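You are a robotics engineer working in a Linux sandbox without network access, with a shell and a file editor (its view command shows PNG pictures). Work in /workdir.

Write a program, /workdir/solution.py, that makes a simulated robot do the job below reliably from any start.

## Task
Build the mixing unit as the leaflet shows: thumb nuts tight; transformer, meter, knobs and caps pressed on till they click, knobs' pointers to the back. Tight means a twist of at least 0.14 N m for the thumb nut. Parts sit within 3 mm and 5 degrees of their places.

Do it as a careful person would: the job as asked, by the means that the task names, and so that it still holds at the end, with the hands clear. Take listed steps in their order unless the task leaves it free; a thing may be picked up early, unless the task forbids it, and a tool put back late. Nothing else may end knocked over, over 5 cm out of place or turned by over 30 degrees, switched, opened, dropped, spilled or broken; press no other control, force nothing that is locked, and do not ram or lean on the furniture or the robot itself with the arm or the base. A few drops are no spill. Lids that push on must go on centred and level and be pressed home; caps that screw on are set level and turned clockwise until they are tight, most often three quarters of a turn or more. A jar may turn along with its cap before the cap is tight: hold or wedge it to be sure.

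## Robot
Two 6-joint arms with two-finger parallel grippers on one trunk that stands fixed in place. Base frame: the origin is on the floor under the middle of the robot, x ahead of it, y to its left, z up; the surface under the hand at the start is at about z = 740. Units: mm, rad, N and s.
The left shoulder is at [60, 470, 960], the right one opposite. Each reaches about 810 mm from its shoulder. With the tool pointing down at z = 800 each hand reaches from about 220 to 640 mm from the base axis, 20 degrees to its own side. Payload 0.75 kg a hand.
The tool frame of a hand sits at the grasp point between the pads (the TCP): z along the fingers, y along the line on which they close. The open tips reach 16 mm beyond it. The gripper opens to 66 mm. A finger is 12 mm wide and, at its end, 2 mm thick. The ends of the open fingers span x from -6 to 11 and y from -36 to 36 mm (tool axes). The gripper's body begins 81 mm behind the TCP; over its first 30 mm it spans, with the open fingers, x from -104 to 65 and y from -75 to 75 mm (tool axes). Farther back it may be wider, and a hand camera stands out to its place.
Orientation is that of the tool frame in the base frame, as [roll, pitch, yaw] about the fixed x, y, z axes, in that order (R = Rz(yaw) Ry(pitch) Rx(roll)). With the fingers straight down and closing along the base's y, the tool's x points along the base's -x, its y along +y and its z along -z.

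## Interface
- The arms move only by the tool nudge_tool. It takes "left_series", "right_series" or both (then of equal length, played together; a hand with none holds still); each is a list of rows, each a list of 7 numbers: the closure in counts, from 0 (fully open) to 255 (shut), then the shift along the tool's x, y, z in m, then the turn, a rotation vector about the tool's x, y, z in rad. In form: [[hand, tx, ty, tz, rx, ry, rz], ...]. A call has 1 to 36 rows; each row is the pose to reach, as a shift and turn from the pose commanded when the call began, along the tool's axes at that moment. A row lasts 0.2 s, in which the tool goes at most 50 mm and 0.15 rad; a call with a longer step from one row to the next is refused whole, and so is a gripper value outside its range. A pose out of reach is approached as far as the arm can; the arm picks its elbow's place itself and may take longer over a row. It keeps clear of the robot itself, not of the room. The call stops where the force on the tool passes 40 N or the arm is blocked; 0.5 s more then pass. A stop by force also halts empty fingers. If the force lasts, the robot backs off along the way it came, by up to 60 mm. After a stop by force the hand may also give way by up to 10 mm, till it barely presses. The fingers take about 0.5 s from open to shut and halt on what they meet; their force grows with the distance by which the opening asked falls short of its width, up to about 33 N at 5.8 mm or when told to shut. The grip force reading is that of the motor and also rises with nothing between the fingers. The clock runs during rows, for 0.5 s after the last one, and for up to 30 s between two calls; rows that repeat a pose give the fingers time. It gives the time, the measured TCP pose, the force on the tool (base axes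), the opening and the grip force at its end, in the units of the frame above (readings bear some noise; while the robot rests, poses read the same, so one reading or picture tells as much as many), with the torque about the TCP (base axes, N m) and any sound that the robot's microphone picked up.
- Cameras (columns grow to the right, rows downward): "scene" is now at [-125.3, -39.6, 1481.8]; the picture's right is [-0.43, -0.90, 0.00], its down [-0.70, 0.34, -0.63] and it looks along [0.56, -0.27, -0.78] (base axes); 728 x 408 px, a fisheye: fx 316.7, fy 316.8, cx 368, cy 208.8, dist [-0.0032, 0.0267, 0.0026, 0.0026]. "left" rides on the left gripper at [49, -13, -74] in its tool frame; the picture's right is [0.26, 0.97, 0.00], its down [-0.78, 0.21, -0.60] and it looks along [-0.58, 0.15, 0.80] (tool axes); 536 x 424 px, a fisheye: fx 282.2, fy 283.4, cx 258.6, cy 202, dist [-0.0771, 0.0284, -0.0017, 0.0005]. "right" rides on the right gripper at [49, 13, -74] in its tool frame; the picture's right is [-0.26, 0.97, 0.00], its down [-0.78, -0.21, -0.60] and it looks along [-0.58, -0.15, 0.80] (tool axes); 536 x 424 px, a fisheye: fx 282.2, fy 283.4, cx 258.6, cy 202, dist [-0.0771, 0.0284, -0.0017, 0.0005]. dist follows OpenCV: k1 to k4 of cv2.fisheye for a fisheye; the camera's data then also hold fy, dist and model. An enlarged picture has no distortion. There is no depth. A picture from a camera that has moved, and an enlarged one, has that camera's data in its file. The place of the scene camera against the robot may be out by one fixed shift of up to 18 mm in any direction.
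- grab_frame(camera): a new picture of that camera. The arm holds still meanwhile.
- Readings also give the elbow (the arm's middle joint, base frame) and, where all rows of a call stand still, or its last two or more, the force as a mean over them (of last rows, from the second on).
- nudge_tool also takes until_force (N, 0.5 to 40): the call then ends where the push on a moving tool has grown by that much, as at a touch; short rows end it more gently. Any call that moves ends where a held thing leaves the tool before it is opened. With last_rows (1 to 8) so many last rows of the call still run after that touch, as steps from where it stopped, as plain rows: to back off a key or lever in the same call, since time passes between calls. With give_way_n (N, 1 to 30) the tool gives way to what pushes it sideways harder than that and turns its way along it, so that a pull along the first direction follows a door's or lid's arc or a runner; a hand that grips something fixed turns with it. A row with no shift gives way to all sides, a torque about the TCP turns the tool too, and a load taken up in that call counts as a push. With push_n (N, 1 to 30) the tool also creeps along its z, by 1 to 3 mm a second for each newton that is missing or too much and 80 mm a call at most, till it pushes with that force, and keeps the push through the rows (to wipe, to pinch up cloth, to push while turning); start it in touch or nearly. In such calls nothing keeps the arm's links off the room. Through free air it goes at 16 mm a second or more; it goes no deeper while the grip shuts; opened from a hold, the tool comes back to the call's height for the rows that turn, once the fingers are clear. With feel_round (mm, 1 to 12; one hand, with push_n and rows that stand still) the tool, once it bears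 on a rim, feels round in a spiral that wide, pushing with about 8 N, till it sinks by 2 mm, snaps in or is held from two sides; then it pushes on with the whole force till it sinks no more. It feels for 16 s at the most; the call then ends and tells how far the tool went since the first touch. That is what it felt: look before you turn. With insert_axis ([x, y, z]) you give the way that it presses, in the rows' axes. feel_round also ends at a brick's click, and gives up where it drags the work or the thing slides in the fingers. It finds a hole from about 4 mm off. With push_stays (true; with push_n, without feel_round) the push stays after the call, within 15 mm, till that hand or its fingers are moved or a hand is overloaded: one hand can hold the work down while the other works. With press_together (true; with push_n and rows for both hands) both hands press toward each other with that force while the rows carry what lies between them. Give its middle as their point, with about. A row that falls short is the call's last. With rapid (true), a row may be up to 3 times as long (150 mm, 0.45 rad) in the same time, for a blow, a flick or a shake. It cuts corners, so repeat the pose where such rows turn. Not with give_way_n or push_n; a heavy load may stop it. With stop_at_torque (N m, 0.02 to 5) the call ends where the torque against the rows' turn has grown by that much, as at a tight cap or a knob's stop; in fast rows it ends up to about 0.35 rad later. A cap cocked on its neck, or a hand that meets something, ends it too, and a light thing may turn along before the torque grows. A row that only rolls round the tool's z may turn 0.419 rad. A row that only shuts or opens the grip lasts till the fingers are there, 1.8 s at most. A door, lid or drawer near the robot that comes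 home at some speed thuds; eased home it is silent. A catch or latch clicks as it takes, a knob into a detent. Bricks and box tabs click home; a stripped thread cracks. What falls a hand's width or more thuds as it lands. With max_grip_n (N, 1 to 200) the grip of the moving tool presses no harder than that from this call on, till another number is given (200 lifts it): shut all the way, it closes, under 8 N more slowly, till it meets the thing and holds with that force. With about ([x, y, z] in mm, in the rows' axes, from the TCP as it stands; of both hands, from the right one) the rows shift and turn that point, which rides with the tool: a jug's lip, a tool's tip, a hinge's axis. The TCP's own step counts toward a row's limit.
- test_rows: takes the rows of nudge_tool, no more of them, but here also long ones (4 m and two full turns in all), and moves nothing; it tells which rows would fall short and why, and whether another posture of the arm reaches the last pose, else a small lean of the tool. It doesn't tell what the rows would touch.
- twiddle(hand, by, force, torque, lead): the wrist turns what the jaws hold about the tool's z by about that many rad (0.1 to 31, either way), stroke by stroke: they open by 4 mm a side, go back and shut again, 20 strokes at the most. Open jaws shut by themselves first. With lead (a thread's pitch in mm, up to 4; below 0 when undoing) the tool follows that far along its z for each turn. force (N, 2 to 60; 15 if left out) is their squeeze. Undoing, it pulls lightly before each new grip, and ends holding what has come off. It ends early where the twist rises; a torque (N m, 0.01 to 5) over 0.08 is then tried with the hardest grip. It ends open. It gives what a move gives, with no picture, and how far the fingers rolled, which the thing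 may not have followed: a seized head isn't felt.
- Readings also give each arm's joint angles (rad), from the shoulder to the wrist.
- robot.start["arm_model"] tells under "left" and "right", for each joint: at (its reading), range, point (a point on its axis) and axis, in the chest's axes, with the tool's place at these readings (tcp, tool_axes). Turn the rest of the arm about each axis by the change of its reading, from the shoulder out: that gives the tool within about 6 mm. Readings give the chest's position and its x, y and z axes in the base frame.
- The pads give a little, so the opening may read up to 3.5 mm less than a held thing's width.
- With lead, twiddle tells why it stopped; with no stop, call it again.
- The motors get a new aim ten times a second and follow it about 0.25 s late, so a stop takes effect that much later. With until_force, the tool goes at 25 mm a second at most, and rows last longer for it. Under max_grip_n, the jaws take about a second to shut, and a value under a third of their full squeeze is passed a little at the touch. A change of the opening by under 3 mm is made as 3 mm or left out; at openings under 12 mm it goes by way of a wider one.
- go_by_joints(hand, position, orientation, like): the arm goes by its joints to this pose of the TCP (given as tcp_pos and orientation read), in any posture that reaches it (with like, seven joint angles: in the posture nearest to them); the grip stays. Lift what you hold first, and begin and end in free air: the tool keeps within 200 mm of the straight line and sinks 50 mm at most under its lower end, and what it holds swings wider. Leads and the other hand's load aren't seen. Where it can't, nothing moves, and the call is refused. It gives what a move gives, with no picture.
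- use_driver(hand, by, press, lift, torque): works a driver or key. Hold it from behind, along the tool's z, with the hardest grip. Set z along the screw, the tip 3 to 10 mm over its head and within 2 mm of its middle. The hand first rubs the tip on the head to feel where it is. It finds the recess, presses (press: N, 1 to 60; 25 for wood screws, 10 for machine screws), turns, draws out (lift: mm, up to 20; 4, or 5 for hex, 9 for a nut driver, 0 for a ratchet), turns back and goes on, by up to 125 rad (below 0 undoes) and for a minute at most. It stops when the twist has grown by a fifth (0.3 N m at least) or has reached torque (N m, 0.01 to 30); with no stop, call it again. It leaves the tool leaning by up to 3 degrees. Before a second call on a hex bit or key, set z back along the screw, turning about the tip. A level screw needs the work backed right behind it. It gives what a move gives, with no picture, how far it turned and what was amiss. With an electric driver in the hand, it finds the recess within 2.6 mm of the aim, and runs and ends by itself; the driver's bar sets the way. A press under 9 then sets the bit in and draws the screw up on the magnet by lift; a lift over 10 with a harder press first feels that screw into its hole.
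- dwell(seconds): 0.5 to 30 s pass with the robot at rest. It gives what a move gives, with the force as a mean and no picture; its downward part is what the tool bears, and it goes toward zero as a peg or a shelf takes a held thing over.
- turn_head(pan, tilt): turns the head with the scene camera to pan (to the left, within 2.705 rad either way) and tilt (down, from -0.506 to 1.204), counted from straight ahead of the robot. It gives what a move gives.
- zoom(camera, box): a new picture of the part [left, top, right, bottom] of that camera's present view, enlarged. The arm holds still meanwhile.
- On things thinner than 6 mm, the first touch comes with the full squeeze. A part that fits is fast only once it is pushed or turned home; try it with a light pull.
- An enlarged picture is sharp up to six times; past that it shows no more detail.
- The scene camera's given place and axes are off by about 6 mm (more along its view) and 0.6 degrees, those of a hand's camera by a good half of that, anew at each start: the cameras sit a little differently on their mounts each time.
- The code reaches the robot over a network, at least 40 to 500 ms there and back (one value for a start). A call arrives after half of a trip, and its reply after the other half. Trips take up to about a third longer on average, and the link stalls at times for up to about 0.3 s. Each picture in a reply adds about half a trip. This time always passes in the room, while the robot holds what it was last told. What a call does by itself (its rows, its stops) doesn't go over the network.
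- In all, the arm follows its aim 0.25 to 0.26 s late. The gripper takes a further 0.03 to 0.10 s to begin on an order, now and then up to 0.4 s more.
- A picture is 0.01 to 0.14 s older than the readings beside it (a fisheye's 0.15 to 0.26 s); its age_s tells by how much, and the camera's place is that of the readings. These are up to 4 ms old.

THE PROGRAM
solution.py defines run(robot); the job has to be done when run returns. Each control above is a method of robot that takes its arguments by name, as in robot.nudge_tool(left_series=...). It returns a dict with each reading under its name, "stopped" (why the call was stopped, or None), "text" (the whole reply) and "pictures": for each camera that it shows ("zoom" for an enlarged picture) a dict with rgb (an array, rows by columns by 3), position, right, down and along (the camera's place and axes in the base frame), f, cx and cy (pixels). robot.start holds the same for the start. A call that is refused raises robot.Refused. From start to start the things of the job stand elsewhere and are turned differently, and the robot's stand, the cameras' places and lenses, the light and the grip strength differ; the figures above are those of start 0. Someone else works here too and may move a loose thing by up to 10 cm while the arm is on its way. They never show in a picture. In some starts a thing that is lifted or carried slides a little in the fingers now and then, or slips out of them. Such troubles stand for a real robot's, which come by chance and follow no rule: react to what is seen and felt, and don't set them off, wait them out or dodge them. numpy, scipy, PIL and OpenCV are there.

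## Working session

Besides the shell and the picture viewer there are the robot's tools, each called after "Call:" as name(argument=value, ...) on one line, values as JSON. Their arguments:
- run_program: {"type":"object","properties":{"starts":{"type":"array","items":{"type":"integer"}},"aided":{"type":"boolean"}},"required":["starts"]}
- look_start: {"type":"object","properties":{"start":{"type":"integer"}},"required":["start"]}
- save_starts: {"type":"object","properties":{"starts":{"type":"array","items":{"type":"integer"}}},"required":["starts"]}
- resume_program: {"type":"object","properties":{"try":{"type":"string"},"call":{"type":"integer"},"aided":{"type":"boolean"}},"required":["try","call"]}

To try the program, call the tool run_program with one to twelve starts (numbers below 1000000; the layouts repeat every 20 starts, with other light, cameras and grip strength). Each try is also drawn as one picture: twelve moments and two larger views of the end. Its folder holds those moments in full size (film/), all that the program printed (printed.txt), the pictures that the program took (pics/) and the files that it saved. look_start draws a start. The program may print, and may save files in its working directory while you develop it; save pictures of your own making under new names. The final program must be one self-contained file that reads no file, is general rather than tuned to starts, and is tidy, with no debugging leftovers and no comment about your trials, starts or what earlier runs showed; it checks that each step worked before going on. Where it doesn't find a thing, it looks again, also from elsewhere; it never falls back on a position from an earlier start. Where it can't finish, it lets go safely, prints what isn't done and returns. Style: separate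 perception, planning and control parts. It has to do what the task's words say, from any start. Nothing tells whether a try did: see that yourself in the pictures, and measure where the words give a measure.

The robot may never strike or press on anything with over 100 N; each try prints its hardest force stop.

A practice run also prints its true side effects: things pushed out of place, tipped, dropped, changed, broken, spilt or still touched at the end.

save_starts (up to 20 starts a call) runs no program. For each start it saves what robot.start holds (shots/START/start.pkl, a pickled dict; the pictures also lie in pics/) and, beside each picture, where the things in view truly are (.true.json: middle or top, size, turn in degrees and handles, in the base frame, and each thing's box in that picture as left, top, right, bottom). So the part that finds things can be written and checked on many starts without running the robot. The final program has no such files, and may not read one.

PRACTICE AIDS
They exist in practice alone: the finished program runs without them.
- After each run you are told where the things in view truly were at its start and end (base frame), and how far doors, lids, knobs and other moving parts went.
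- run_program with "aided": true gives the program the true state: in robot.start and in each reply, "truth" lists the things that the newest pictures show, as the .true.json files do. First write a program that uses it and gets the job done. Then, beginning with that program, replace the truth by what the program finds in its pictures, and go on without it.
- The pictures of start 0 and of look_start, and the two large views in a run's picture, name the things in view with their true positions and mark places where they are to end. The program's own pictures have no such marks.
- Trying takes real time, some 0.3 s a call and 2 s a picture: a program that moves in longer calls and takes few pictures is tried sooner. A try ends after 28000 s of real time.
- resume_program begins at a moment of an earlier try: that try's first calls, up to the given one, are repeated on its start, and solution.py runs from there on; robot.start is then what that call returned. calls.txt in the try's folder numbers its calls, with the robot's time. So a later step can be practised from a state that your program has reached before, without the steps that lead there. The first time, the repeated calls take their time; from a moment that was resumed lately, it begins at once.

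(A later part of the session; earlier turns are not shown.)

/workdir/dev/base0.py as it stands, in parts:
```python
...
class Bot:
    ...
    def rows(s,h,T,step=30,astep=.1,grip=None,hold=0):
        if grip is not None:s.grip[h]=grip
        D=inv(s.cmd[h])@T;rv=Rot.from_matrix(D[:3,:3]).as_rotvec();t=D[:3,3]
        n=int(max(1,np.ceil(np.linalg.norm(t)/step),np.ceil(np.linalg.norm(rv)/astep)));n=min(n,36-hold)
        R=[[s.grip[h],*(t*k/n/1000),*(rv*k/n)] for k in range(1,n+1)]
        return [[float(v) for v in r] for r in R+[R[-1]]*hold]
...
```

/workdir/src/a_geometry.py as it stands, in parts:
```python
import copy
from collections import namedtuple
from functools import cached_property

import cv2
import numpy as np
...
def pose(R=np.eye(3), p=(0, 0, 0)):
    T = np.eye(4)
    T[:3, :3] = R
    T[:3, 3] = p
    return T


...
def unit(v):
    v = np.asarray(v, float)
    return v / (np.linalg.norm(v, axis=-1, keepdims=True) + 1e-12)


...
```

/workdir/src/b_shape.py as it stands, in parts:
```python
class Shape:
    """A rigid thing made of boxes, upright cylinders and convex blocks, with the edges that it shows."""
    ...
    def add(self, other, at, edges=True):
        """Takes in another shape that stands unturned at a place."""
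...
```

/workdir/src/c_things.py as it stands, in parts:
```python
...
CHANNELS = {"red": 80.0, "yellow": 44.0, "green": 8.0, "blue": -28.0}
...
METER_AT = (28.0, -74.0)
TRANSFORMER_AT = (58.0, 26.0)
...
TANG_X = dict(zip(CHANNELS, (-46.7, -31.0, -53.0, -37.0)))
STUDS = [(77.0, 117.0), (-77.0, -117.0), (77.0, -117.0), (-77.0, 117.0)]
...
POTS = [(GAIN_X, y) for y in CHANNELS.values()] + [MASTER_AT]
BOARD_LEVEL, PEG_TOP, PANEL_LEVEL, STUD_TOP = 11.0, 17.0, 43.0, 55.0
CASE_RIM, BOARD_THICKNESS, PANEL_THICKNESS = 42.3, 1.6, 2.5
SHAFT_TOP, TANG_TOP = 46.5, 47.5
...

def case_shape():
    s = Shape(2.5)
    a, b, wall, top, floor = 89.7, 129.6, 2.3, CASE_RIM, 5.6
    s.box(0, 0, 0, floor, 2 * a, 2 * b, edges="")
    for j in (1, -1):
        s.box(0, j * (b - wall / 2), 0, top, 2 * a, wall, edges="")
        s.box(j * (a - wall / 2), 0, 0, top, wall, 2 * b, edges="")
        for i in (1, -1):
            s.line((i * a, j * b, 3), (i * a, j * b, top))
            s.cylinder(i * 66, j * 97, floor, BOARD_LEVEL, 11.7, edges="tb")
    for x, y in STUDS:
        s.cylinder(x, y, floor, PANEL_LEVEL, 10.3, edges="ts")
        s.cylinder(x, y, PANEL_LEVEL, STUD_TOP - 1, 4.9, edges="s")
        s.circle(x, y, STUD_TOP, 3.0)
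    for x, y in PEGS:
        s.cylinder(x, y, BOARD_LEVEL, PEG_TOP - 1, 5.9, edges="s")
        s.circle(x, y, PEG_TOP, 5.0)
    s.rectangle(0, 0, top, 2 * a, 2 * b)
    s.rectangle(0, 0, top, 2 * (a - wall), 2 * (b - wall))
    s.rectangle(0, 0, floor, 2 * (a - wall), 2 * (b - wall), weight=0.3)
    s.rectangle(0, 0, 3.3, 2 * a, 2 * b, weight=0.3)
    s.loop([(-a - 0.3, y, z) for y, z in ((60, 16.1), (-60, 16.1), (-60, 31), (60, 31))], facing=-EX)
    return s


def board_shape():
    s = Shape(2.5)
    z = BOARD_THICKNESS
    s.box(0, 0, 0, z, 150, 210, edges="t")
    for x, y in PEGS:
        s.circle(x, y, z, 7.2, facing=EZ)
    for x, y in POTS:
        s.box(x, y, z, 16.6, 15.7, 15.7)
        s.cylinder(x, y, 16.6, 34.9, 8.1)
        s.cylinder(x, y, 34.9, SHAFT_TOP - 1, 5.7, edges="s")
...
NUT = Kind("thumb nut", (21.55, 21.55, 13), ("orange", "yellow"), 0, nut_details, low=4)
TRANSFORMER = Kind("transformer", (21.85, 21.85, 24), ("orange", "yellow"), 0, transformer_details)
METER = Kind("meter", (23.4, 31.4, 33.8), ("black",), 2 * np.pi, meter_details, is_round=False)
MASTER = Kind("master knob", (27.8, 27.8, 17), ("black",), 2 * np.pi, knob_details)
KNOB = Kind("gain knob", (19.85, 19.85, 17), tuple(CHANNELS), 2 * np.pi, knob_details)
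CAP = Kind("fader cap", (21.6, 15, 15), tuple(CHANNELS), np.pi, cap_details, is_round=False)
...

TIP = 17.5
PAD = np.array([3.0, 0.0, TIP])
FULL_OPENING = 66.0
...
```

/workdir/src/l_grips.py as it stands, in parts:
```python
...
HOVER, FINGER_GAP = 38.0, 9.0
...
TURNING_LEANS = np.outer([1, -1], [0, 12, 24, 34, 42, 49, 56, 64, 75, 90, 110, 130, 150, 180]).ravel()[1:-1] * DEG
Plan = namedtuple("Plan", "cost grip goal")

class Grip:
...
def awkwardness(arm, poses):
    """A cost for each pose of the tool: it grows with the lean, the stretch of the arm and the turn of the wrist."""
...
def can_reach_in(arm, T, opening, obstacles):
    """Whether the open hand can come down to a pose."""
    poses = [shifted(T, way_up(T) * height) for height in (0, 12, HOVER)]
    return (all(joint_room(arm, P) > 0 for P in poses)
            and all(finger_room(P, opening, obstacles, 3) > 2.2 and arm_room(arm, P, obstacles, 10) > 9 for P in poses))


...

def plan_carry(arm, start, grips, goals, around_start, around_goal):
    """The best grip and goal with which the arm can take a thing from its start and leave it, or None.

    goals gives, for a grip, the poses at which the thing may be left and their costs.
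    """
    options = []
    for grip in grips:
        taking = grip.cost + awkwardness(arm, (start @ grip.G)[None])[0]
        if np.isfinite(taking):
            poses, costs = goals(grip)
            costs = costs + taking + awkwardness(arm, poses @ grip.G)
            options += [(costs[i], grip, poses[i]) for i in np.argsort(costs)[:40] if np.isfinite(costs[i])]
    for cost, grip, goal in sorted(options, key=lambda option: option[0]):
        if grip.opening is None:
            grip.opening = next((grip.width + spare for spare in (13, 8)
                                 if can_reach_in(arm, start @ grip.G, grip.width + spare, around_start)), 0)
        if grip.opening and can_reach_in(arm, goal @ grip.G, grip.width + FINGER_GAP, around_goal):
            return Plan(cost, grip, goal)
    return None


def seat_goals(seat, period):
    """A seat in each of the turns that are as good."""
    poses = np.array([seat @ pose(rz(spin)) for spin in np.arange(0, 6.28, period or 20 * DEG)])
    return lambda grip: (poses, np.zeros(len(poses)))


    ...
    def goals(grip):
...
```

```bash
cd /workdir && cat src/n_hand.py src/p_job.py dev/tail.py dev/e12.py dev/build.py dev/lib.py dev/p1.py
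```

```text
# =====================================================================================
# Control: what a hand does with its arm and its camera
# =====================================================================================

SEARCH = [(0, 0), (0, 0), (0.9, 0), (-0.9, 0), (0, 0.9), (0, -0.9), (0, 0), (1.1, 1.1), (-1.1, -1.1), (1.1, -1.1),
          (-1.1, 1.1)]
DIP_GAP = 3.5


class Hand:
    def __init__(self, bench, name):
        self.bench, self.name = bench, name
        self.arm = Arm(bench.robot, name)
        self.camera = HandCamera(bench.robot, self.arm)
        self.parked = False
        self.held = self.hold = self.grip = None

    # ----- free air -----

    def park_pose(self):
        return drawn_in(self.arm, (-60 if self.name == "left" else -100) * DEG, 185, 1000)

    def draw_back(self):
        """Clears the head's view before anything is known: first straight back from the walls, then in."""
        self.arm.send([shifted(self.arm.aim, (-120, 15 * self.arm.linkage.sense, 0))])
        self.arm.swing(self.arm.linkage.inverse(self.park_pose()))
        self.parked = True

    def park(self):
        if not self.parked:
            self._go(self.park_pose())
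            self.parked = True

    def travel(self, goal):
        """Goes through free air to a pose, with the other arm out of the way."""
        for other in self.bench.hands:
            if other is not self:
                other.park()
        self.parked = False
        self._go(goal)

    def _go(self, goal):
        load = [apply(self.hold, self.held.shape.rows[::8, :3])] if self.held else []
        stops = route(self.arm, goal, self.bench.obstacles(), load)
        if stops is None:
            raise Trouble("there is no free way for the arm")
        for T in stops:
            if not self.arm.swing(self.arm.calibration.joints_for(T)):
                raise Trouble("the arm was stopped on its way")

    def glide(self, T):
        if not self.arm.glide(T):
            raise Trouble("the hand was stopped on its way")

    def rise(self):
        self.glide(clear_above(self.arm.tool, self.arm.opening, self.bench.obstacles()))

    def calibrate(self):
        """Learns where the camera sits, and where the hand truly is, from looks at the large things."""
        arm, camera = self.arm, self.camera
        views = calibration_views(arm, camera.mount, self.bench.fixtures, self.bench.obstacles(), 10)
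        self.travel(views[0][1])
        fingers = []
        for opening in (46, 30, 14):
            arm.open_to(opening)
            fingers.append(camera.finger_view())
        log('mount', camera.find_mount(fingers), difference(camera.mount, camera.given_mount) * SC)
        arm.open_to(0)
        sightings = []
        for fixture, T in views:
            self.travel(T)
            wide = camera.wide()
            sure = len(sightings) >= 3
            fit = locate(fixture.shape, fixture.T, [wide], [8, 8, 8, 0.05, 0.05, 0.05],
                         20 if sure else 45, (0,) if sure else (-0.05, 0, 0.05), wide.camera[:3, 3])
            if fit.score > 0.5:
                sightings.append((arm.joints, fixture.T @ inv(fit.T) @ wide.camera))
                misfits = arm.calibration.learn(sightings, camera.mount)
        log('misfits', misfits, 'hand', arm.calibration.errors[18:] * SC)

    # ----- looks -----

    def sight(self, fixture, wide=None):
        """The pose of the case, the board or the panel as the hand sees it from where it is."""
        wide = wide or self.camera.wide()
        if self.held:
            wide = copy.copy(wide)
            wide.blockers = wide.blockers + [(self.held.shape, self.arm.tool @ self.hold, 1.5)]
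        for reach, rolls in ((12, (0,)), (50, (0, 0.06, -0.06))):
            fit = locate(fixture.shape, fixture.T, [wide], [6, 6, 2, 0.012, 0.012, 0.04], reach, rolls)
            log('    sight', fixture.name, round(fit.score, 2), fit.count, difference(fit.T, fixture.T) * SC)
            snap(wide, [(fixture.shape, fit.T)], 'sight')
            if fit.score > 0.5 and fit.count > 60:
                fixture.T = laid_flat(fit.T)
                return fit.T
        raise Trouble(f"the {fixture.name} is not where it was")

    def close_up(self, point, width):
        return self.camera.enlarged(self.camera.wide(), point, width)

    def view(self, point, expected, side=None):
        """The part near a point as it looks from close by, or None."""
        T = plan_view(self.arm, self.camera.mount, point, self.bench.obstacles(), side,
                      slant=(32 if side is None else 42) * DEG)
        if T is None:
            return None
        self.travel(T)
        if self.arm.opening < 45:
            self.arm.open_to(50)
        picture = self.close_up(point, 80)
        part = recognise(picture, point, self.bench.mat, expected)
        log('    view', part and (part.name, round(part.score, 2), part.centre - point, round(part.tilt / DEG), round(part.end_margin), round(part.spin_margin)))
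        snap(picture, [(part.shape, part.T)] if part else [], 'view')
        return part if part and part.score > 0.55 else None

    def follow_up(self, thing):
        """Where a thing lies just now, as seen from over it."""
        if isinstance(thing, Fixture):
            return self.sight(thing)
        picture = self.close_up(thing.centre, 70)
        fit = track(thing.kind, thing.T, picture, [4, 4, 0.8, 0.02, 0.02, 0.2], 7)
        log('    track', round(fit.score, 2), difference(fit.T, thing.T) * SC)
        snap(picture, [(thing.shape, fit.T)], 'track')
        if fit.score < 0.55:
            raise Trouble(f"the {thing.name} is not where it was")
        thing.T = nearest_turn(thing.kind, fit.T, thing.T)
        return thing.T

    def check_hold(self):
        """Measures how the held thing lies in the hand; gives the wide picture that it took."""
        if self.arm.opening < self.grip.width - 4.5:
            raise Trouble(f"the {self.held.name} has slipped out of the fingers")
        wide, tool = self.camera.wide(), self.arm.tool
        if isinstance(self.held, Fixture):
            picture = wide.in_frame(tool)
            fit = locate(self.held.shape, self.hold, [picture], [3, 1, 3, 0.05, 0.05, 0.05], 16, pivot=PAD)
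        else:
            picture = self.camera.enlarged(wide, apply(tool @ self.hold, self.held.kind.middle), 62).in_frame(tool)
            fit = track(self.held.kind, self.hold, picture, [2, 0.5, 0.8, 0.01, 0.04, 0.1], 4)
            fit.T = nearest_turn(self.held.kind, fit.T, self.hold)
        log('    hold', round(fit.score, 2), difference(fit.T @ inv(self.hold) @ pose(p=PAD), pose(p=PAD)) * SC, self.arm.opening)
        snap(picture, [(self.held.shape, fit.T)], 'hold')
        if fit.score < 0.45:
            raise Trouble(f"the {self.held.name} is not in the hand as it should be")
        self.hold = fit.T
        return wide

    # ----- taking and leaving -----

    def take(self, thing, grip):
        """Comes down on a thing, shuts the fingers on it and lifts it."""
        arm = self.arm
        T = thing.T @ grip.G
        self.travel(clear_above(T, grip.opening, self.bench.obstacles()))
        arm.open_to(grip.opening)
        seen = self.follow_up(thing)
        if gap(seen @ grip.G, T)[1] > 0.3:
            raise Trouble(f"the {thing.name} has turned")
        T = seen @ grip.G
        self.glide(shifted(T, way_up(T) * 14))
        self.glide(shifted(T, way_up(T) * 1.0))
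        arm.settle(T, within=1.3, tries=2)
        log('    at grip', difference(arm.tool @ pose(p=PAD), T @ pose(p=PAD)) * SC)
        opening = arm.shut()
        log('    shut', opening, grip.width)
        if not -4 < opening - grip.width < 2.5:
            arm.open_to(grip.opening)
            self.rise()
            raise Trouble(f"the fingers did not close on the {thing.name} as they should")
        self.held, self.grip = thing, grip
        self.hold = as_held(grip, inv(arm.tool) @ seen)
        if isinstance(thing, Fixture):
            arm.load = (self.hold[:3, 3], -thing.weight * EZ)
        self.glide(shifted(T, EZ * HOVER))
        self.check_hold()

    def let_go(self):
        """Opens the fingers and rises from what they held."""
        arm = self.arm
        self.held.T = arm.tool @ self.hold
        self.held, arm.load = None, NO_LOAD
        arm.open_to(arm.opening + FINGER_GAP)
        self.rise()

    def put_down(self, goal):
        T = goal @ inv(self.hold)
        (self.glide if isinstance(self.held, Fixture) else self.travel)(shifted(T, EZ * HOVER))
        self.glide(shifted(T, EZ * 5))
        self.arm.dip(self.arm.tool[2, 3] - T[2, 3] + 1.5)
        log('    put', difference(self.arm.tool @ self.hold, goal) * SC)
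        self.let_go()

    # ----- fitting -----

    def height_over(self, seat):
        return (self.arm.tool @ self.hold)[2, 3] - seat[2, 3]

    def enter(self, place, entry, depth, aside, lever):
        """Lowers the held thing onto its place on the unit till it has gone in; gives its seat.

        It first meets its place entry mm over its seat and is in when it has sunk by depth from there.
        Its place shows best when it is so far aside.
        """
        arm, case = self.arm, self.bench.case
        for attempt, offset in enumerate(SEARCH):
            if offset == (0, 0):
                self.glide(shifted(case.T @ place @ inv(self.hold), EZ * entry + aside))
                seat = self.sight(case, self.check_hold()) @ place
            T = shifted(seat @ inv(self.hold), (*offset, entry))
            ready = arm.before_dip(T, DIP_GAP)
            if gap(ready, arm.tool)[0] > 4:
                self.glide(ready)
            arm.settle(ready, self.hold[:3, 3], lever, within=0.35)
            arm.dip(self.height_over(seat) - entry + depth + 2)
            height = self.height_over(seat)
            log('   dip', attempt, offset, 'height', round(height, 2), difference(arm.tool @ self.hold, seat) * SC, arm.reading('contact_force'))
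            if height < entry - depth:
                return seat
            arm.dip(height - entry - DIP_GAP)
        raise Trouble(f"the {self.held.name} does not go in")


# =====================================================================================
# The job, step by step
# =====================================================================================

BOARD_PLACE, PANEL_PLACE = pose(p=(0, 0, BOARD_LEVEL)), pose(p=(0, 0, PANEL_LEVEL))


class Job:
    def __init__(self, bench):
        self.bench, self.case, self.hand = bench, bench.case, bench.right

    def plan_move(self, hand, fixture, grips, start, goal):
        around = self.bench.obstacles(fixture)
        return plan_carry(hand.arm, start, grips, seat_goals(goal, 2 * np.pi),
                          around + [(fixture.shape, start)], around + [(fixture.shape, goal)])

    def plan_board(self, start):
        return self.plan_move(self.hand, self.bench.board, board_grips("right"), start, self.case.T @ BOARD_PLACE)

    def bring_board_near(self):
        """Has the left hand set the board down where the right hand reaches it best."""
        bench, board = self.bench, self.bench.board
        options = []
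        for shift in grid([0, -15, -30, -45], [-30, -45, -60, -85], [0]):
            T = shifted(board.T, bench.mat[:3, :3] @ shift)
            if distance_to(bench.things(board), footprint(board, T)) > 8:
                first, second = self.plan_move(bench.left, board, board_grips("left"), board.T, T), self.plan_board(T)
                if first and second:
                    options.append((0.5 * first.cost + second.cost, first))
        if not options:
            raise Trouble("the board is out of reach")
        plan = min(options, key=lambda option: option[0])[1]
        log('near', plan.goal[:2, 3] - board.T[:2, 3], angle_between(plan.grip.G[:3, 2], -EZ) / DEG)
        bench.left.take(board, plan.grip)
        bench.left.put_down(plan.goal)

    def seat_board(self):
        hand, board = self.hand, self.bench.board
        if not self.plan_board(board.T):
            self.bring_board_near()
        plan = self.plan_board(board.T)
        if not plan:
            raise Trouble("the board is out of reach")
        log('grip', plan.cost, angle_between(plan.grip.G[:3, 2], -EZ) / DEG)
        hand.take(board, plan.grip)
        hand.glide(shifted(hand.arm.tool, EZ * (72 - hand.height_over(self.case.T))))
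        hand.glide(shifted(plan.goal @ inv(hand.hold), EZ * 58))
        hand.sight(self.case, hand.check_hold())
        seat = hand.enter(BOARD_PLACE, PEG_TOP - BOARD_LEVEL, 3, EZ * 18, 110)
        hand.arm.sink(hand.height_over(seat) + 1, 3)
        log('sunk', difference(hand.arm.tool @ hand.hold, seat) * SC)
        hand.let_go()
        wide = hand.camera.wide()
        log('board in case', difference(inv(hand.sight(self.case, wide)) @ hand.sight(board, wide), BOARD_PLACE) * SC)
        self.bench.fixtures.remove(board)
        self.case.shape.add(BOARD, BOARD_PLACE[:3, 3])


# ---- dev harness ----
import pickle, time, sys, os, io, traceback
np.set_printoptions(precision=2, suppress=True, linewidth=170)
_out = open('out.txt', 'w')
T0 = time.time()
def log(*a):
    import builtins
    builtins.print(f'[{RB.n if RB else 0} {time.time()-T0:.0f}s]', *a, file=_out, flush=True)
RB = None
class Rob:
    def __init__(s, r):
        s.r = r; s.start = r.start; s.Refused = r.Refused; s.n = 0; s.truth = {}; s.note(r.start); s.shots = []
    def note(s, reply):
        s.lasttruth = reply.get('truth') or getattr(s, 'lasttruth', [])
    def __getattr__(s, k):
        f = getattr(s.r, k)
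        def call(**kw):
            s.n += 1
            r = f(**kw); s.note(r)
            ex = [l for l in r['text'].split('\n') if not l.startswith(('left', 'right', 'chest', 'head', 't:', 'stops so', 'every row'))]
            if ex and k not in ('grab_frame', 'zoom'): log('   >>', k, ' | '.join(ex)[:400])
            return r
        return call
def wrapped(robot):
    global RB
    RB = Rob(robot); return RB
def truth(name): return [t for t in RB.lasttruth if t['name'] == name]
def dump(name, obj): pickle.dump(obj, open(name, 'wb'))
def plain(p): return dict(rgb=p.rgb, f=p.f[0], fy=p.f[1], cx=p.centre[0], cy=p.centre[1], dist=p.dist, model='fisheye' if p.dist is not None else None, camera=p.camera.copy())
def overlay(p, items, name):
    im = np.ascontiguousarray(p.rgb[..., ::-1]).copy()
    for k, (shape, T) in enumerate(items):
        for u in Outline(shape, T, p, 3000).pixels: cv2.circle(im, (int(u[0]*16), int(u[1]*16)), 9, [(255,0,255),(0,255,255),(255,255,0)][k%3], -1, cv2.LINE_AA, 4)
    cv2.imwrite(name, im)
def _known():
    g = globals(); d = {k: v for k, v in g.items() if isinstance(v, type) and v.__module__ == Shape.__module__ or (k.isupper() and type(v).__name__ in ('Shape', 'Kind'))}
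    d['ROBOT'] = RB; return d
def checkpoint(name, obj):
    ids = {id(v): k for k, v in _known().items()}
    class P(pickle.Pickler):
        def persistent_id(s, o): return ids.get(id(o))
    with open(name + '.ck', 'wb') as f: P(f).dump((RB.n, obj))
    log('CHECKPOINT', name, 'call', RB.n)
def restore(path):
    d = _known()
    class U(pickle.Unpickler):
        def persistent_load(s, k): return d[k]
    RB.n, obj = U(open(path, 'rb')).load(); return obj
SC = np.array([1, 1, 1, 1e3, 1e3, 1e3])
def snap(p, items, tag):
    os.makedirs('ov', exist_ok=True); overlay(p, items, f'ov/{RB.n:04d}_{tag}.jpg')
def resumed(robot, name):
    """Loads the checkpoint whose arm readings match robot.start."""
    import glob
    for f in sorted(glob.glob(f'/workdir/runs/*_start{os.getcwd().split("start")[-1]}/{name}.ck'), reverse=True):
        return restore(f)
def run(robot):
    robot = wrapped(robot); b = resumed(robot, 'setup')
    j = Job(b); j.seat_board(); checkpoint('board', b)
"""build.py [dev tail files...] : concatenates src/*.py (+ tails) into solution.py"""
import glob,sys
parts=[open(f).read().rstrip('\n') for f in sorted(glob.glob('/workdir/src/*.py'))+sys.argv[1:]]
open('/workdir/solution.py','w').write('\n\n\n'.join(parts)+'\n')
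import pickle,sys,os,time,json
import glob
for _f in sorted(glob.glob('/workdir/src/*.py')):
    exec(compile(open(_f).read(),_f,'exec'))
np.set_printoptions(precision=2,suppress=True,linewidth=170)
from mont import mont
def camof(p):
    R=np.c_[p['right'],p['down'],p['along']];u,_,v=np.linalg.svd(R);return pose(u@v,p['position'])
def overlay(p,items,scale=1,box=None):
    im=cv2.resize(np.ascontiguousarray(p.rgb[...,::-1]),None,fx=scale,fy=scale,interpolation=cv2.INTER_CUBIC)
    for k,(shape,T) in enumerate(items):
        o=Outline(shape,T,p,3000)
        for u in (o.pixels+.5)*scale-.5: cv2.circle(im,(int(u[0]*16),int(u[1]*16)),10,[(255,0,255),(0,255,255),(255,255,0)][k%3],-1,cv2.LINE_AA,4)
    return im
def paramfit(build,par,free,obs,iters=6,reach=(6,4,3,3,3,3)):
    """obs: list of [T,[pictures]] ; joint fit of the shape's numbers and the poses"""
    par=dict(par)
    for it in range(iters):
        S=build(par);Ss=[build({**par,k:par[k]+1e-3}) for k in free];n=len(free)
        H=np.eye(n+6*len(obs))*1e-3;b=np.zeros(len(H));sc=[]
        for i,(T,pics) in enumerate(obs):
            for p in pics:
                o=Outline(S,T,p,3000)
                if not len(o.index): continue
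                o.find_edges(reach[it]);e,w=o.misfit(T,max(1.6,reach[it]*.7));eye=apply(inv(T),p.camera[:3,3]);sc.append(w.mean())
                Jp=np.stack([((p.project(apply(T,s.edge_points(eye)[o.index]))-o.pixels)*o.normals).sum(1)*1e3 if len(s.rows)==len(S.rows) else 0*e for s in Ss],1)
                J=np.c_[Jp,o.jacobian(T,T[:3,3])];ix=np.r_[:n,n+6*i:n+6*i+6]
                H[np.ix_(ix,ix)]+=J.T@(J*w[:,None]);b[ix]+=J.T@(w*e)
        H[:n,:n]+=np.eye(n)*.5
        d=np.linalg.solve(H,b)
        for k,v in zip(free,d): par[k]+=v
        for i,ob in enumerate(obs):
            s=d[n+6*i:n+6*i+6];ob[0]=shifted(turned(ob[0],rot(s[3:]),ob[0][:3,3]),s[:3])
    sg=np.sqrt(np.diag(np.linalg.inv(H)))[:n]*.5
    print(' '.join(f'{k}={par[k]:.2f}({s:.2f})' for k,s in zip(free,sg)));print('scores',np.array(sc))
    return par
def unplain(d): return Picture(d,d['camera'])

SC = np.array([1, 1, 1, 1e3, 1e3, 1e3])
def log(*a): print(*a)
def snap(*a): pass
exec(open('/workdir/dev/lib.py').read())
NM={'level meter':METER,'copper transformer':TRANSFORMER,'gain knob':KNOB,'master knob':MASTER,'fader cap':CAP,'thumb nut':NUT}
class FakeRobot:
    start=pickle.load(open('/workdir/shots/1/start.pkl','rb'))
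def layout(s,flip=0):
    T={}
    for c in ('scene','left','right'):
        for t in json.load(open(f'/workdir/shots/{s}/pics/000_{c}.true.json'))['things']: T[(t['name'],tuple(t['centre']))]=t
    b=Bench(FakeRobot()); B=[t for t in T.values() if t['name']=='circuit board'][0]['centre']; M=np.array([B[0]-75,B[1]-305,748.])
    b.mat=pose(p=M); b.board.T=pose(p=M+(75,305,0)); b.panel.T=pose(p=M+(70,-300,0)); b.case.T=pose(p=M+(10,0,0))
    for t in T.values():
        if t['name'] in NM:
            k=NM[t['name']]; R=rz(t['yaw']*DEG)
            if t['tilt']:
                tilt=t['tilt'] if not flip or t['tilt']<60 else t['tilt']-180
                R=R@rx(tilt*DEG)@rz(90*DEG*(k is METER))
            P=pose(R,np.array(t['centre'])-R@(0,0,k.height/2)); P=settled(k,P,P[:3,3]+EZ*1e5,b.mat)
            b.parts.append(Part(k,'x',P))
    if not any(p.kind is MASTER for p in b.parts): b.parts.append(Part(MASTER,'x',pose(p=M+(-73,172,0))))
    return b
def lean(T): return round(angle_between(T[:3,2],-EZ)/DEG)
if __name__=='__main__':
  for s in map(int,sys.argv[1:]):
    b=layout(s,s%2); t0=time.time(); R=b.right.arm
    place=b.case.T@pose(p=(0,0,11))
    out=[f'B{b.board.T[:2,3]}']
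    for n in range(2):
        p=plan_carry(R,b.board.T,board_grips('right'),seat_goals(place,2*np.pi),b.obstacles(),b.obstacles(b.board)+[(BOARD,place)])
        if p: out.append(lean(p.grip.G)); break
        goal=shifted(b.board.T,(0,-60,0)); p=plan_carry(b.left.arm,b.board.T,board_grips('left'),seat_goals(goal,2*np.pi),b.obstacles(),b.obstacles(b.board)+[(BOARD,goal)]); out.append(p and f'l{lean(p.grip.G)}'); b.board.T=goal
    if os.environ.get('B'): print(s,*out); continue
    b.case.shape.add(BOARD,(0,0,11)); b.fixtures.remove(b.board)
    place=b.case.T@pose(p=(0,0,43))
    p=plan_carry(R,b.panel.T,panel_grips(),seat_goals(place,2*np.pi),b.obstacles(),b.obstacles(b.panel)+[(PANEL,place)]); out.append(p and ('P',round(p.grip.yaw/DEG),lean(p.grip.G)))
    order=[METER,TRANSFORMER,NUT,MASTER,KNOB,CAP]
    for part in sorted(b.parts,key=lambda p:order.index(p.kind)):
        k=part.kind; steps=[]
        if k is NUT and b.panel in b.fixtures: b.case.shape.add(PANEL,(0,0,43)); b.fixtures.remove(b.panel)
        at={METER:(*METER_AT,12.6),TRANSFORMER:(*TRANSFORMER_AT,12.6),NUT:(-77,117,45.5),MASTER:(*MASTER_AT,46.5),KNOB:(22,80,46.5),CAP:(-46,80,46.5)}[k]
        for n in range(5):
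            if part.tilt<50*DEG:
                p=plan_carry(R,part.T,part_grips(part,UPRIGHT_LEANS[:1 if k is NUT else None if n else 3]),seat_goals(b.case.T@pose(p=at),k.period),b.obstacles(),b.obstacles(part))
                if p: steps.append(f'fit{lean(p.grip.G)}') if lean(p.grip.G) else 0; break
            spots=free_spots(R,b.mat,b.things(part),part.centre)
            ps=[(plan_carry(h.arm,part.T,part_grips(part,TURNING_LEANS),resting_goals(h.arm,k,spots),b.obstacles(),b.obstacles(part)),h) for h in b.hands]
            p,h=min((x for x in ps if x[0]),key=lambda x:x[0].cost,default=(None,None))
            if not p: steps.append('FAIL'); break
            steps.append(f'{h.name[0]}{lean(part.T@p.grip.G)}/{lean(p.goal@p.grip.G)}'+('L' if p.goal[2,2]<.5 else ''))
            part.T=p.goal if p.goal[2,2]<.5 else laid_flat(p.goal)
        b.parts.remove(part)
        if steps: out.append(k.name[0]+k.name[-1]+':'+','.join(steps))
    print(s,*out,f'{time.time()-t0:.0f}s',flush=True)
```

```bash
cd /workdir && ls; ls start0 start0/pics; cat runs/015_start115/printed.txt; tail -5 runs/015_start115/calls.txt; grep -n CHECKPOINT runs/014*/out.txt; ls /tmp/*.png | head -50; cat shots/0/pics/000_scene.true.json | head -c 3000
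```

```text
__pycache__
backup
dev
pics
runs
shots
solution.py
src
start0
start0:
pics

start0/pics:
000_left.json
000_left.png
000_right.json
000_right.png
000_scene.json
000_scene.png
124 193.1 s nudge_tool
125 196.0 s nudge_tool
126 197.4 s nudge_tool
127 199.7 s nudge_tool
128 199.8 s grab_frame
runs/014_start101/out.txt:7:[97 149s] CHECKPOINT setup call 97
runs/014_start103/out.txt:7:[94 143s] CHECKPOINT setup call 94
runs/014_start106/out.txt:7:[91 134s] CHECKPOINT setup call 91
runs/014_start115/out.txt:7:[91 135s] CHECKPOINT setup call 91
/tmp/m.png
/tmp/m2.png
/tmp/r1.png
/tmp/r10.png
/tmp/r11.png
/tmp/r12.png
/tmp/r13.png
/tmp/r14.png
/tmp/r15.png
/tmp/r16.png
/tmp/r17.png
/tmp/r18.png
/tmp/r19.png
/tmp/r2.png
/tmp/r20.png
/tmp/r21.png
/tmp/r22.png
/tmp/r23.png
/tmp/r24.png
/tmp/r3.png
/tmp/r4.png
/tmp/r5.png
/tmp/r6.png
/tmp/r7.png
/tmp/r8.png
/tmp/r9.png
{"time_s": 0.0, "things": [{"name": "circuit board", "centre": [534.0, -43.0, 771.0], "size": [210.0, 150.0, 47.0], "yaw": -90.0, "tilt": 0, "foot_top_z": [748.0, 795.0], "box": [242, 179, 318, 238]}, {"name": "mixing unit panel", "centre": [529.0, -648.0, 766.0], "size": [260.0, 180.0, 38.0], "yaw": -90.0, "tilt": 0, "foot_top_z": [748.0, 785.0], "handles": [[529.0, -531.0, 780.0], [529.0, -765.0, 780.0]], "box": [400, 126, 486, 178]}, {"name": "copper transformer", "centre": [417.0, -36.0, 760.0], "size": [22.0, 22.0, 24.0], "yaw": 88.0, "tilt": 0, "foot_top_z": [748.0, 772.0], "box": [281, 229, 291, 239]}, {"name": "level meter", "centre": [297.0, 103.0, 757.0], "size": [32.0, 24.0, 34.0], "yaw": -176.0, "tilt": 112, "foot_top_z": [740.0, 774.0], "box": [242, 279, 260, 297]}, {"name": "gain knob", "centre": [349.0, -784.0, 756.0], "size": [20.0, 20.0, 17.0], "yaw": -118.0, "tilt": 0, "foot_top_z": [748.0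, 765.0]}, {"name": "fader cap", "centre": [309.0, -694.0, 755.0], "size": [15.0, 22.0, 15.0], "yaw": 131.0, "tilt": 0, "foot_top_z": [748.0, 763.0]}, {"name": "thumb nut", "centre": [348.0, 78.0, 754.0], "size": [22.0, 22.0, 13.0], "yaw": 77.0, "tilt": 0, "foot_top_z": [748.0, 761.0], "box": [251, 265, 260, 274]}, {"name": "gain knob", "centre": [350.0, -646.0, 756.0], "size": [20.0, 20.0, 17.0], "yaw": -29.0, "tilt": 0, "foot_top_z": [748.0, 765.0]}, {"name": "fader cap", "centre": [340.0, -536.0, 755.0], "size": [15.0, 22.0, 15.0], "yaw": -75.0, "tilt": 0, "foot_top_z": [748.0, 763.0]}, {"name": "thumb nut", "centre": [318.0, -101.0, 754.0], "size": [22.0, 22.0, 13.0], "yaw": -154.0, "tilt": 0, "foot_top_z": [748.0, 761.0], "box": [315, 249, 323, 259]}, {"name": "gain knob", "centre": [307.0, -810.0, 750.0], "size": [20.0, 20.0, 17.0], "yaw": 0.0, "tilt": 90, "foot_top_z": [736.0, 764.0]}, {"name": "fader cap", "centre": [416.0, -797.0, 752.0], "size": [15.0, 22.0, 15.0], "yaw": -160.0, "tilt": 23, "foot_top_z": [740.0, 764.0]}, {"name": "thumb nut", "centre": [405.0, 90.0, 754.0], "size": [22.0, 22.0, 13.0], "yaw": -175.0, "tilt": 0, "foot_top_z": [748.0, 761.0], "box": [242, 250, 250, 258]}, {"name": "gain knob", "centre": [391.0, -692.0, 756.0], "size": [20.0, 20.0, 17.0], "yaw": 2.0, "tilt": 0, "foot_top_z": [748.0, 765.0]}, {"name": "fader cap", "centre": [297.0, -589.0, 755.0], "size": [15.0, 22.0, 15.0], "yaw": -91.0, "tilt": 0, "foot_top_z": [748.0, 763.0]}, {"name": "thumb nut", "centre": [375.0, 37.0, 754.0], "size": [22.0, 22.0, 13.0], "yaw": 69.0, "tilt": 0, "foot_top_z": [748.0, 761.0], "box": [261, 252, 270, 260]}]}
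```

View /workdir/runs/015_start115/film.png

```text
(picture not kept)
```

```bash
cd /workdir; ls pics | head; ls runs; ls runs/0*_start0/pics 2>/dev/null | head -30
```

```text
002_start1
003_start1
004_start1
005_start1
006_start1
007_start1
007_start21
008_start1
009_start0
009_start11
009_start26
010_start31
010_start46
011_start100
011_start101
011_start103
011_start106
011_start116
011_start119
012_start106
013_start106
014_start101
014_start103
014_start106
014_start115
015_start115
000_left.json
000_left.png
000_right.json
000_right.png
000_scene.json
000_scene.png
002_left.json
002_left.png
003_zoom.json
003_zoom.png
005_left.json
005_left.png
006_zoom.json
006_zoom.png
009_left.json
009_left.png
010_zoom.json
010_zoom.png
015_right.json
015_right.png
016_zoom.json
016_zoom.png
018_right.json
018_right.png
019_zoom.json
019_zoom.png
021_right.json
021_right.png
022_zoom.json
022_zoom.png
```

```bash
cd /workdir && python3 - <<'EOF'
import re
def sub(path, old, new, n=1):
    s=open(path).read(); assert s.count(old)>=1, (path, old); open(path,'w').write(s.replace(old,new) if n==0 else s.replace(old,new,n))
sub('src/a_geometry.py','import copy\n','import copy\nimport heapq\n')
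sub('src/a_geometry.py','from functools import cached_property\n','from functools import cached_property\nfrom itertools import islice\n')
sub('src/c_things.py','def case_shape():\n    s = Shape(2.5)','def case_shape(step=2.5):\n    s = Shape(step)')
sub('src/c_things.py','def board_shape():\n    s = Shape(2.5)','def board_shape(step=2.5):\n    s = Shape(step)')
sub('src/c_things.py','BOARD_LEVEL, PEG_TOP, PANEL_LEVEL, STUD_TOP = 11.0,','BOARD_LEVEL, PEG_TOP, PANEL_LEVEL, STUD_TOP = 11.3,')
sub('src/c_things.py','''TIP = 17.5
''','''

class Seat:
    """The place of a part on the unit. The part meets it entry mm higher up, and is in once it has sunk by depth."""

    def __init__(self, kind, colour, at, level, top, depth):
        self.kind, self.colour, self.depth = kind, colour, depth
        self.place = pose(p=(*at, level))
        self.entry = top - level
        self.name = f"{colour} {kind.name}" if colour else kind.name

    def takes(self, part):
        return part.kind is self.kind and self.colour in (None, part.colour)

    def shape_on(self, unit_shape):
        """The unit's shape with only the edges of this seat, finely drawn."""
        s, fine = copy.copy(unit_shape), case_shape(0.7)
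        fine.add(board_shape(0.7), (0, 0, BOARD_LEVEL))
        offsets = fine.rows[:, :3] - self.place[:3, 3]
        near = (np.abs(offsets[:, :2]) < self.kind.size[:2] / 2 + 4).all(1) & (offsets[:, 2] > 0.3)
        s.step, s.rows = fine.step, fine.rows[near]
        return s


ON_BOARD, ON_PANEL = BOARD_LEVEL + BOARD_THICKNESS, PANEL_LEVEL + PANEL_THICKNESS
BOARD_SEATS = [Seat(METER, None, METER_AT, ON_BOARD, BOARD_LEVEL + 9.1, 1.5),
               Seat(TRANSFORMER, None, TRANSFORMER_AT, ON_BOARD, BOARD_LEVEL + 8.4, 1.5)]
NUT_SEATS = [Seat(NUT, None, at, ON_PANEL, STUD_TOP, 1.0) for at in STUDS]
KNOB_SEATS = [Seat(KNOB if colour else MASTER, colour, at, ON_PANEL + 1.5, BOARD_LEVEL + SHAFT_TOP, 2.0)
              for colour, at in zip([None, *CHANNELS], POTS[-1:] + POTS)]
CAP_SEATS = [Seat(CAP, colour, (TANG_X[colour], y), ON_PANEL + 3.5, BOARD_LEVEL + TANG_TOP, 2.0)
             for colour, y in CHANNELS.items()]

TIP = 17.5
''')
sub('src/c_things.py','CAP)\n\n\n\nclass Seat','CAP)\n\n\nclass Seat') if 'CAP)\n\n\n\nclass Seat' in open('src/c_things.py').read() else None
# planner as a generator
s=open('src/l_grips.py').read()
a=s.index('def plan_carry'); b=s.index('def seat_goals')
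s=s[:a]+'''def carries(arm, start, grips, goals, around_start, around_goal):
    """The grips and goals with which the arm can take a thing from its start and leave it, the best first.

    goals gives, for a grip, the poses at which the thing may be left and their costs.
    """
    options = []
    for grip in grips:
        taking = grip.cost + awkwardness(arm, (start @ grip.G)[None])[0]
        if np.isfinite(taking):
            poses, costs = goals(grip)
            costs = costs + taking + awkwardness(arm, poses @ grip.G)
            options += [(costs[i], grip, poses[i]) for i in np.argsort(costs)[:60] if np.isfinite(costs[i])]
    for cost, grip, goal in sorted(options, key=lambda option: option[0]):
        if grip.opening is None:
            grip.opening = next((grip.width + spare for spare in (13, 8)
                                 if can_reach_in(arm, start @ grip.G, grip.width + spare, around_start)), 0)
        if grip.opening and can_reach_in(arm, goal @ grip.G, grip.width + FINGER_GAP, around_goal):
            yield Plan(cost, arm.name, grip, goal)


'''+s[b:]
s=s.replace('"cost grip goal"','"cost hand grip goal"')
open('src/l_grips.py','w').write(s)
EOF
cat dev/h7.py; cat dev/e11.py; sed -n 1,200p /workdir/runs/014_start106/out.txt
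```

```text
exec(open('/workdir/dev/lib.py').read())
NM={'level meter':'meter','copper transformer':'transformer'}
class A:
    def __init__(s,n,q): s.linkage=Linkage(n);s.joints=q;s.opening=66;s.tool=s.linkage.forward(q)
ims=[];lab=[]
for s in map(int,sys.argv[2:]):
    k=pickle.load(open(glob.glob(f'/workdir/runs/01[01]_start{s}/keep.pkl')[0],'rb'));mat=k['mat']
    fx=[(FIXTURES[n][0],T) for n,T in k['fixtures'].items()]
    tr=[(NM.get(t['name'],t['name']),apply(k['W'],t['centre']),t['tilt']) for t in k['all'] if t['name'] in('thumb nut','gain knob','fader cap','level meter','copper transformer','master knob')]
    pics=[]
    if sys.argv[1]=='h':
        for d in k['tiles']:
            p=unplain(d);p.blockers=sum([arm_blockers(A(n,q)) for n,q in zip(('left','right'),k['joints'])],[]);pics.append(p)
    else:
        for v in k['sweeps']:
            p=unplain(v['zoom' if sys.argv[1]=='z' else 'wide']);p.blockers=[(hand_shape(v['opening']),v['tool'],1.0)];pics.append(p)
    t0=time.time();found=[];n=0
    for p in pics: p.blockers+=[(sh,T,1.0) for sh,T in fx]
    for p in pics:
        for x in spots_in(p,mat):
            if nearest_first(pics,x)[0] is not p or distance_to(fx,x[None]-(0,0,6),20)<6 or distance_to([(q.kind.shape,q.T) for q in found],x[None])<4: continue
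            n+=1;ps=[q for q in [recognise(p,x,mat)] if q]
            d=[norm((X-x)[:2]) for _,X,_ in tr];j=int(np.argmin(d));b=ps[0] if ps else None
            if d[j]<22:
                ok=b and b.kind.name==tr[j][0] and norm((b.centre-tr[j][1])[:2])<5
                if not ok or b.merit<30 or b.score<.65: print(s,tr[j][0],tr[j][2],f'd{d[j]:.0f}',[(q.name,round(q.merit),round(q.score,2),round(q.tilt/DEG)) for q in ps[:3]]);ims.append(overlay(Cutout(p,x,70,3),[(b.kind.shape,b.T)] if b else []));lab.append(s)
            elif b and b.score>.6 and not(b.kind is MASTER and b.merit>100): print(s,'  false',apply(inv(mat),x)[:2].round(),b.name,round(b.merit),round(b.score,2));ims.append(overlay(Cutout(p,x,70,3),[(b.kind.shape,b.T)] if b else []));lab.append(f'{s} false')
            if b and b.score>.65: found.append(b)
    print(s,'seeds',n,'found',len(found),'missed',[(a,apply(inv(mat),X)[:2].round().tolist()) for a,X,_ in tr if min(norm((q.centre-X)[:2]) for q in found)>8] if sys.argv[1]=='h' else '',f'{time.time()-t0:.0f}s')
if ims: cv2.imwrite('/tmp/r22.png',mont(ims[:40],8,200,lab))
def run(robot):
    robot = wrapped(robot); b = Bench(robot)
    b.set_up(); b.right.park()
    checkpoint('setup', b)
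    hand = b.right; arm = hand.arm
    place = pose(p=(0, 0, BOARD_LEVEL))
    _, grip, goal = plan_carry(arm, b.board.T, board_grips(), seat_goals(b.case.T @ place, 2 * np.pi), b.obstacles(), b.obstacles(b.board) + [(BOARD, b.case.T @ place)])
    log('grip', grip.width, grip.yaw / DEG, angle_between(grip.G[:3, 2], -EZ) / DEG)
    hand.take(b.board, grip)
    checkpoint('lifted', b)
    hand.glide(shifted(arm.tool, EZ * 35))
    hand.glide(shifted(b.case.T @ place @ inv(hand.hold), EZ * 58))
    hand.sight(b.case, hand.check_hold())
    seat = hand.enter(place, 6, 3, EZ * 18, 110)
    arm.sink(hand.height_over(seat) + 1, 4); log('sunk', difference(arm.tool @ hand.hold, seat) * SC)
    hand.let_go(); c = hand.sight(b.case); d = hand.sight(b.board); log('board in case', difference(inv(c) @ d, place) * SC)
    hand.park()
    checkpoint('board', b)
[9 12s] map [0.85, 0.89, 0.95]
[9 59s] parts [('red fader cap', [383.0, -656.0, 756.0], 0), ('blue gain knob', [345.0, -602.0, 756.0], 0), ('green gain knob', [307.0, -674.0, 757.0], 0), ('blue fader cap', [299.0, -541.0, 756.0], 2), ('yellow gain knob', [394.0, -531.0, 757.0], 0), ('master knob', [392.0, -175.0, 757.0], 1), ('transformer', [304.0, -13.0, 760.0], 0), ('thumb nut', [389.0, 53.0, 757.0], 0), ('thumb nut', [379.0, -56.0, 757.0], 0), ('thumb nut', [431.0, -53.0, 756.0], 0), ('meter', [452.0, 99.0, 759.0], 73), ('thumb nut', [517.0, 105.0, 751.0], 90)] doubts 4
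[19 71s] mount 0.9206398535819391 [-7.1   2.28  6.64  1.03  6.69  0.16]
[47 94s] misfits [1.35 0.99 1.16 1.04 3.23 0.68 4.57 2.47 4.21 1.13] hand [-0.    1.05 -0.72 -6.18 -4.88  0.59]
[58 101s] mount 0.868354359137755 [-4.14 -2.97  2.61 -3.38  8.67 -2.51]
[90 133s] misfits [1.69 2.47 1.09 0.47 0.97 0.66 1.05 1.26 1.27 1.24] hand [ 0.14  1.38 -3.19  1.98 -8.01  6.37]
[91 134s] CHECKPOINT setup call 91
[91 134s] grip 15.7 0.0 7.000000000933291
```

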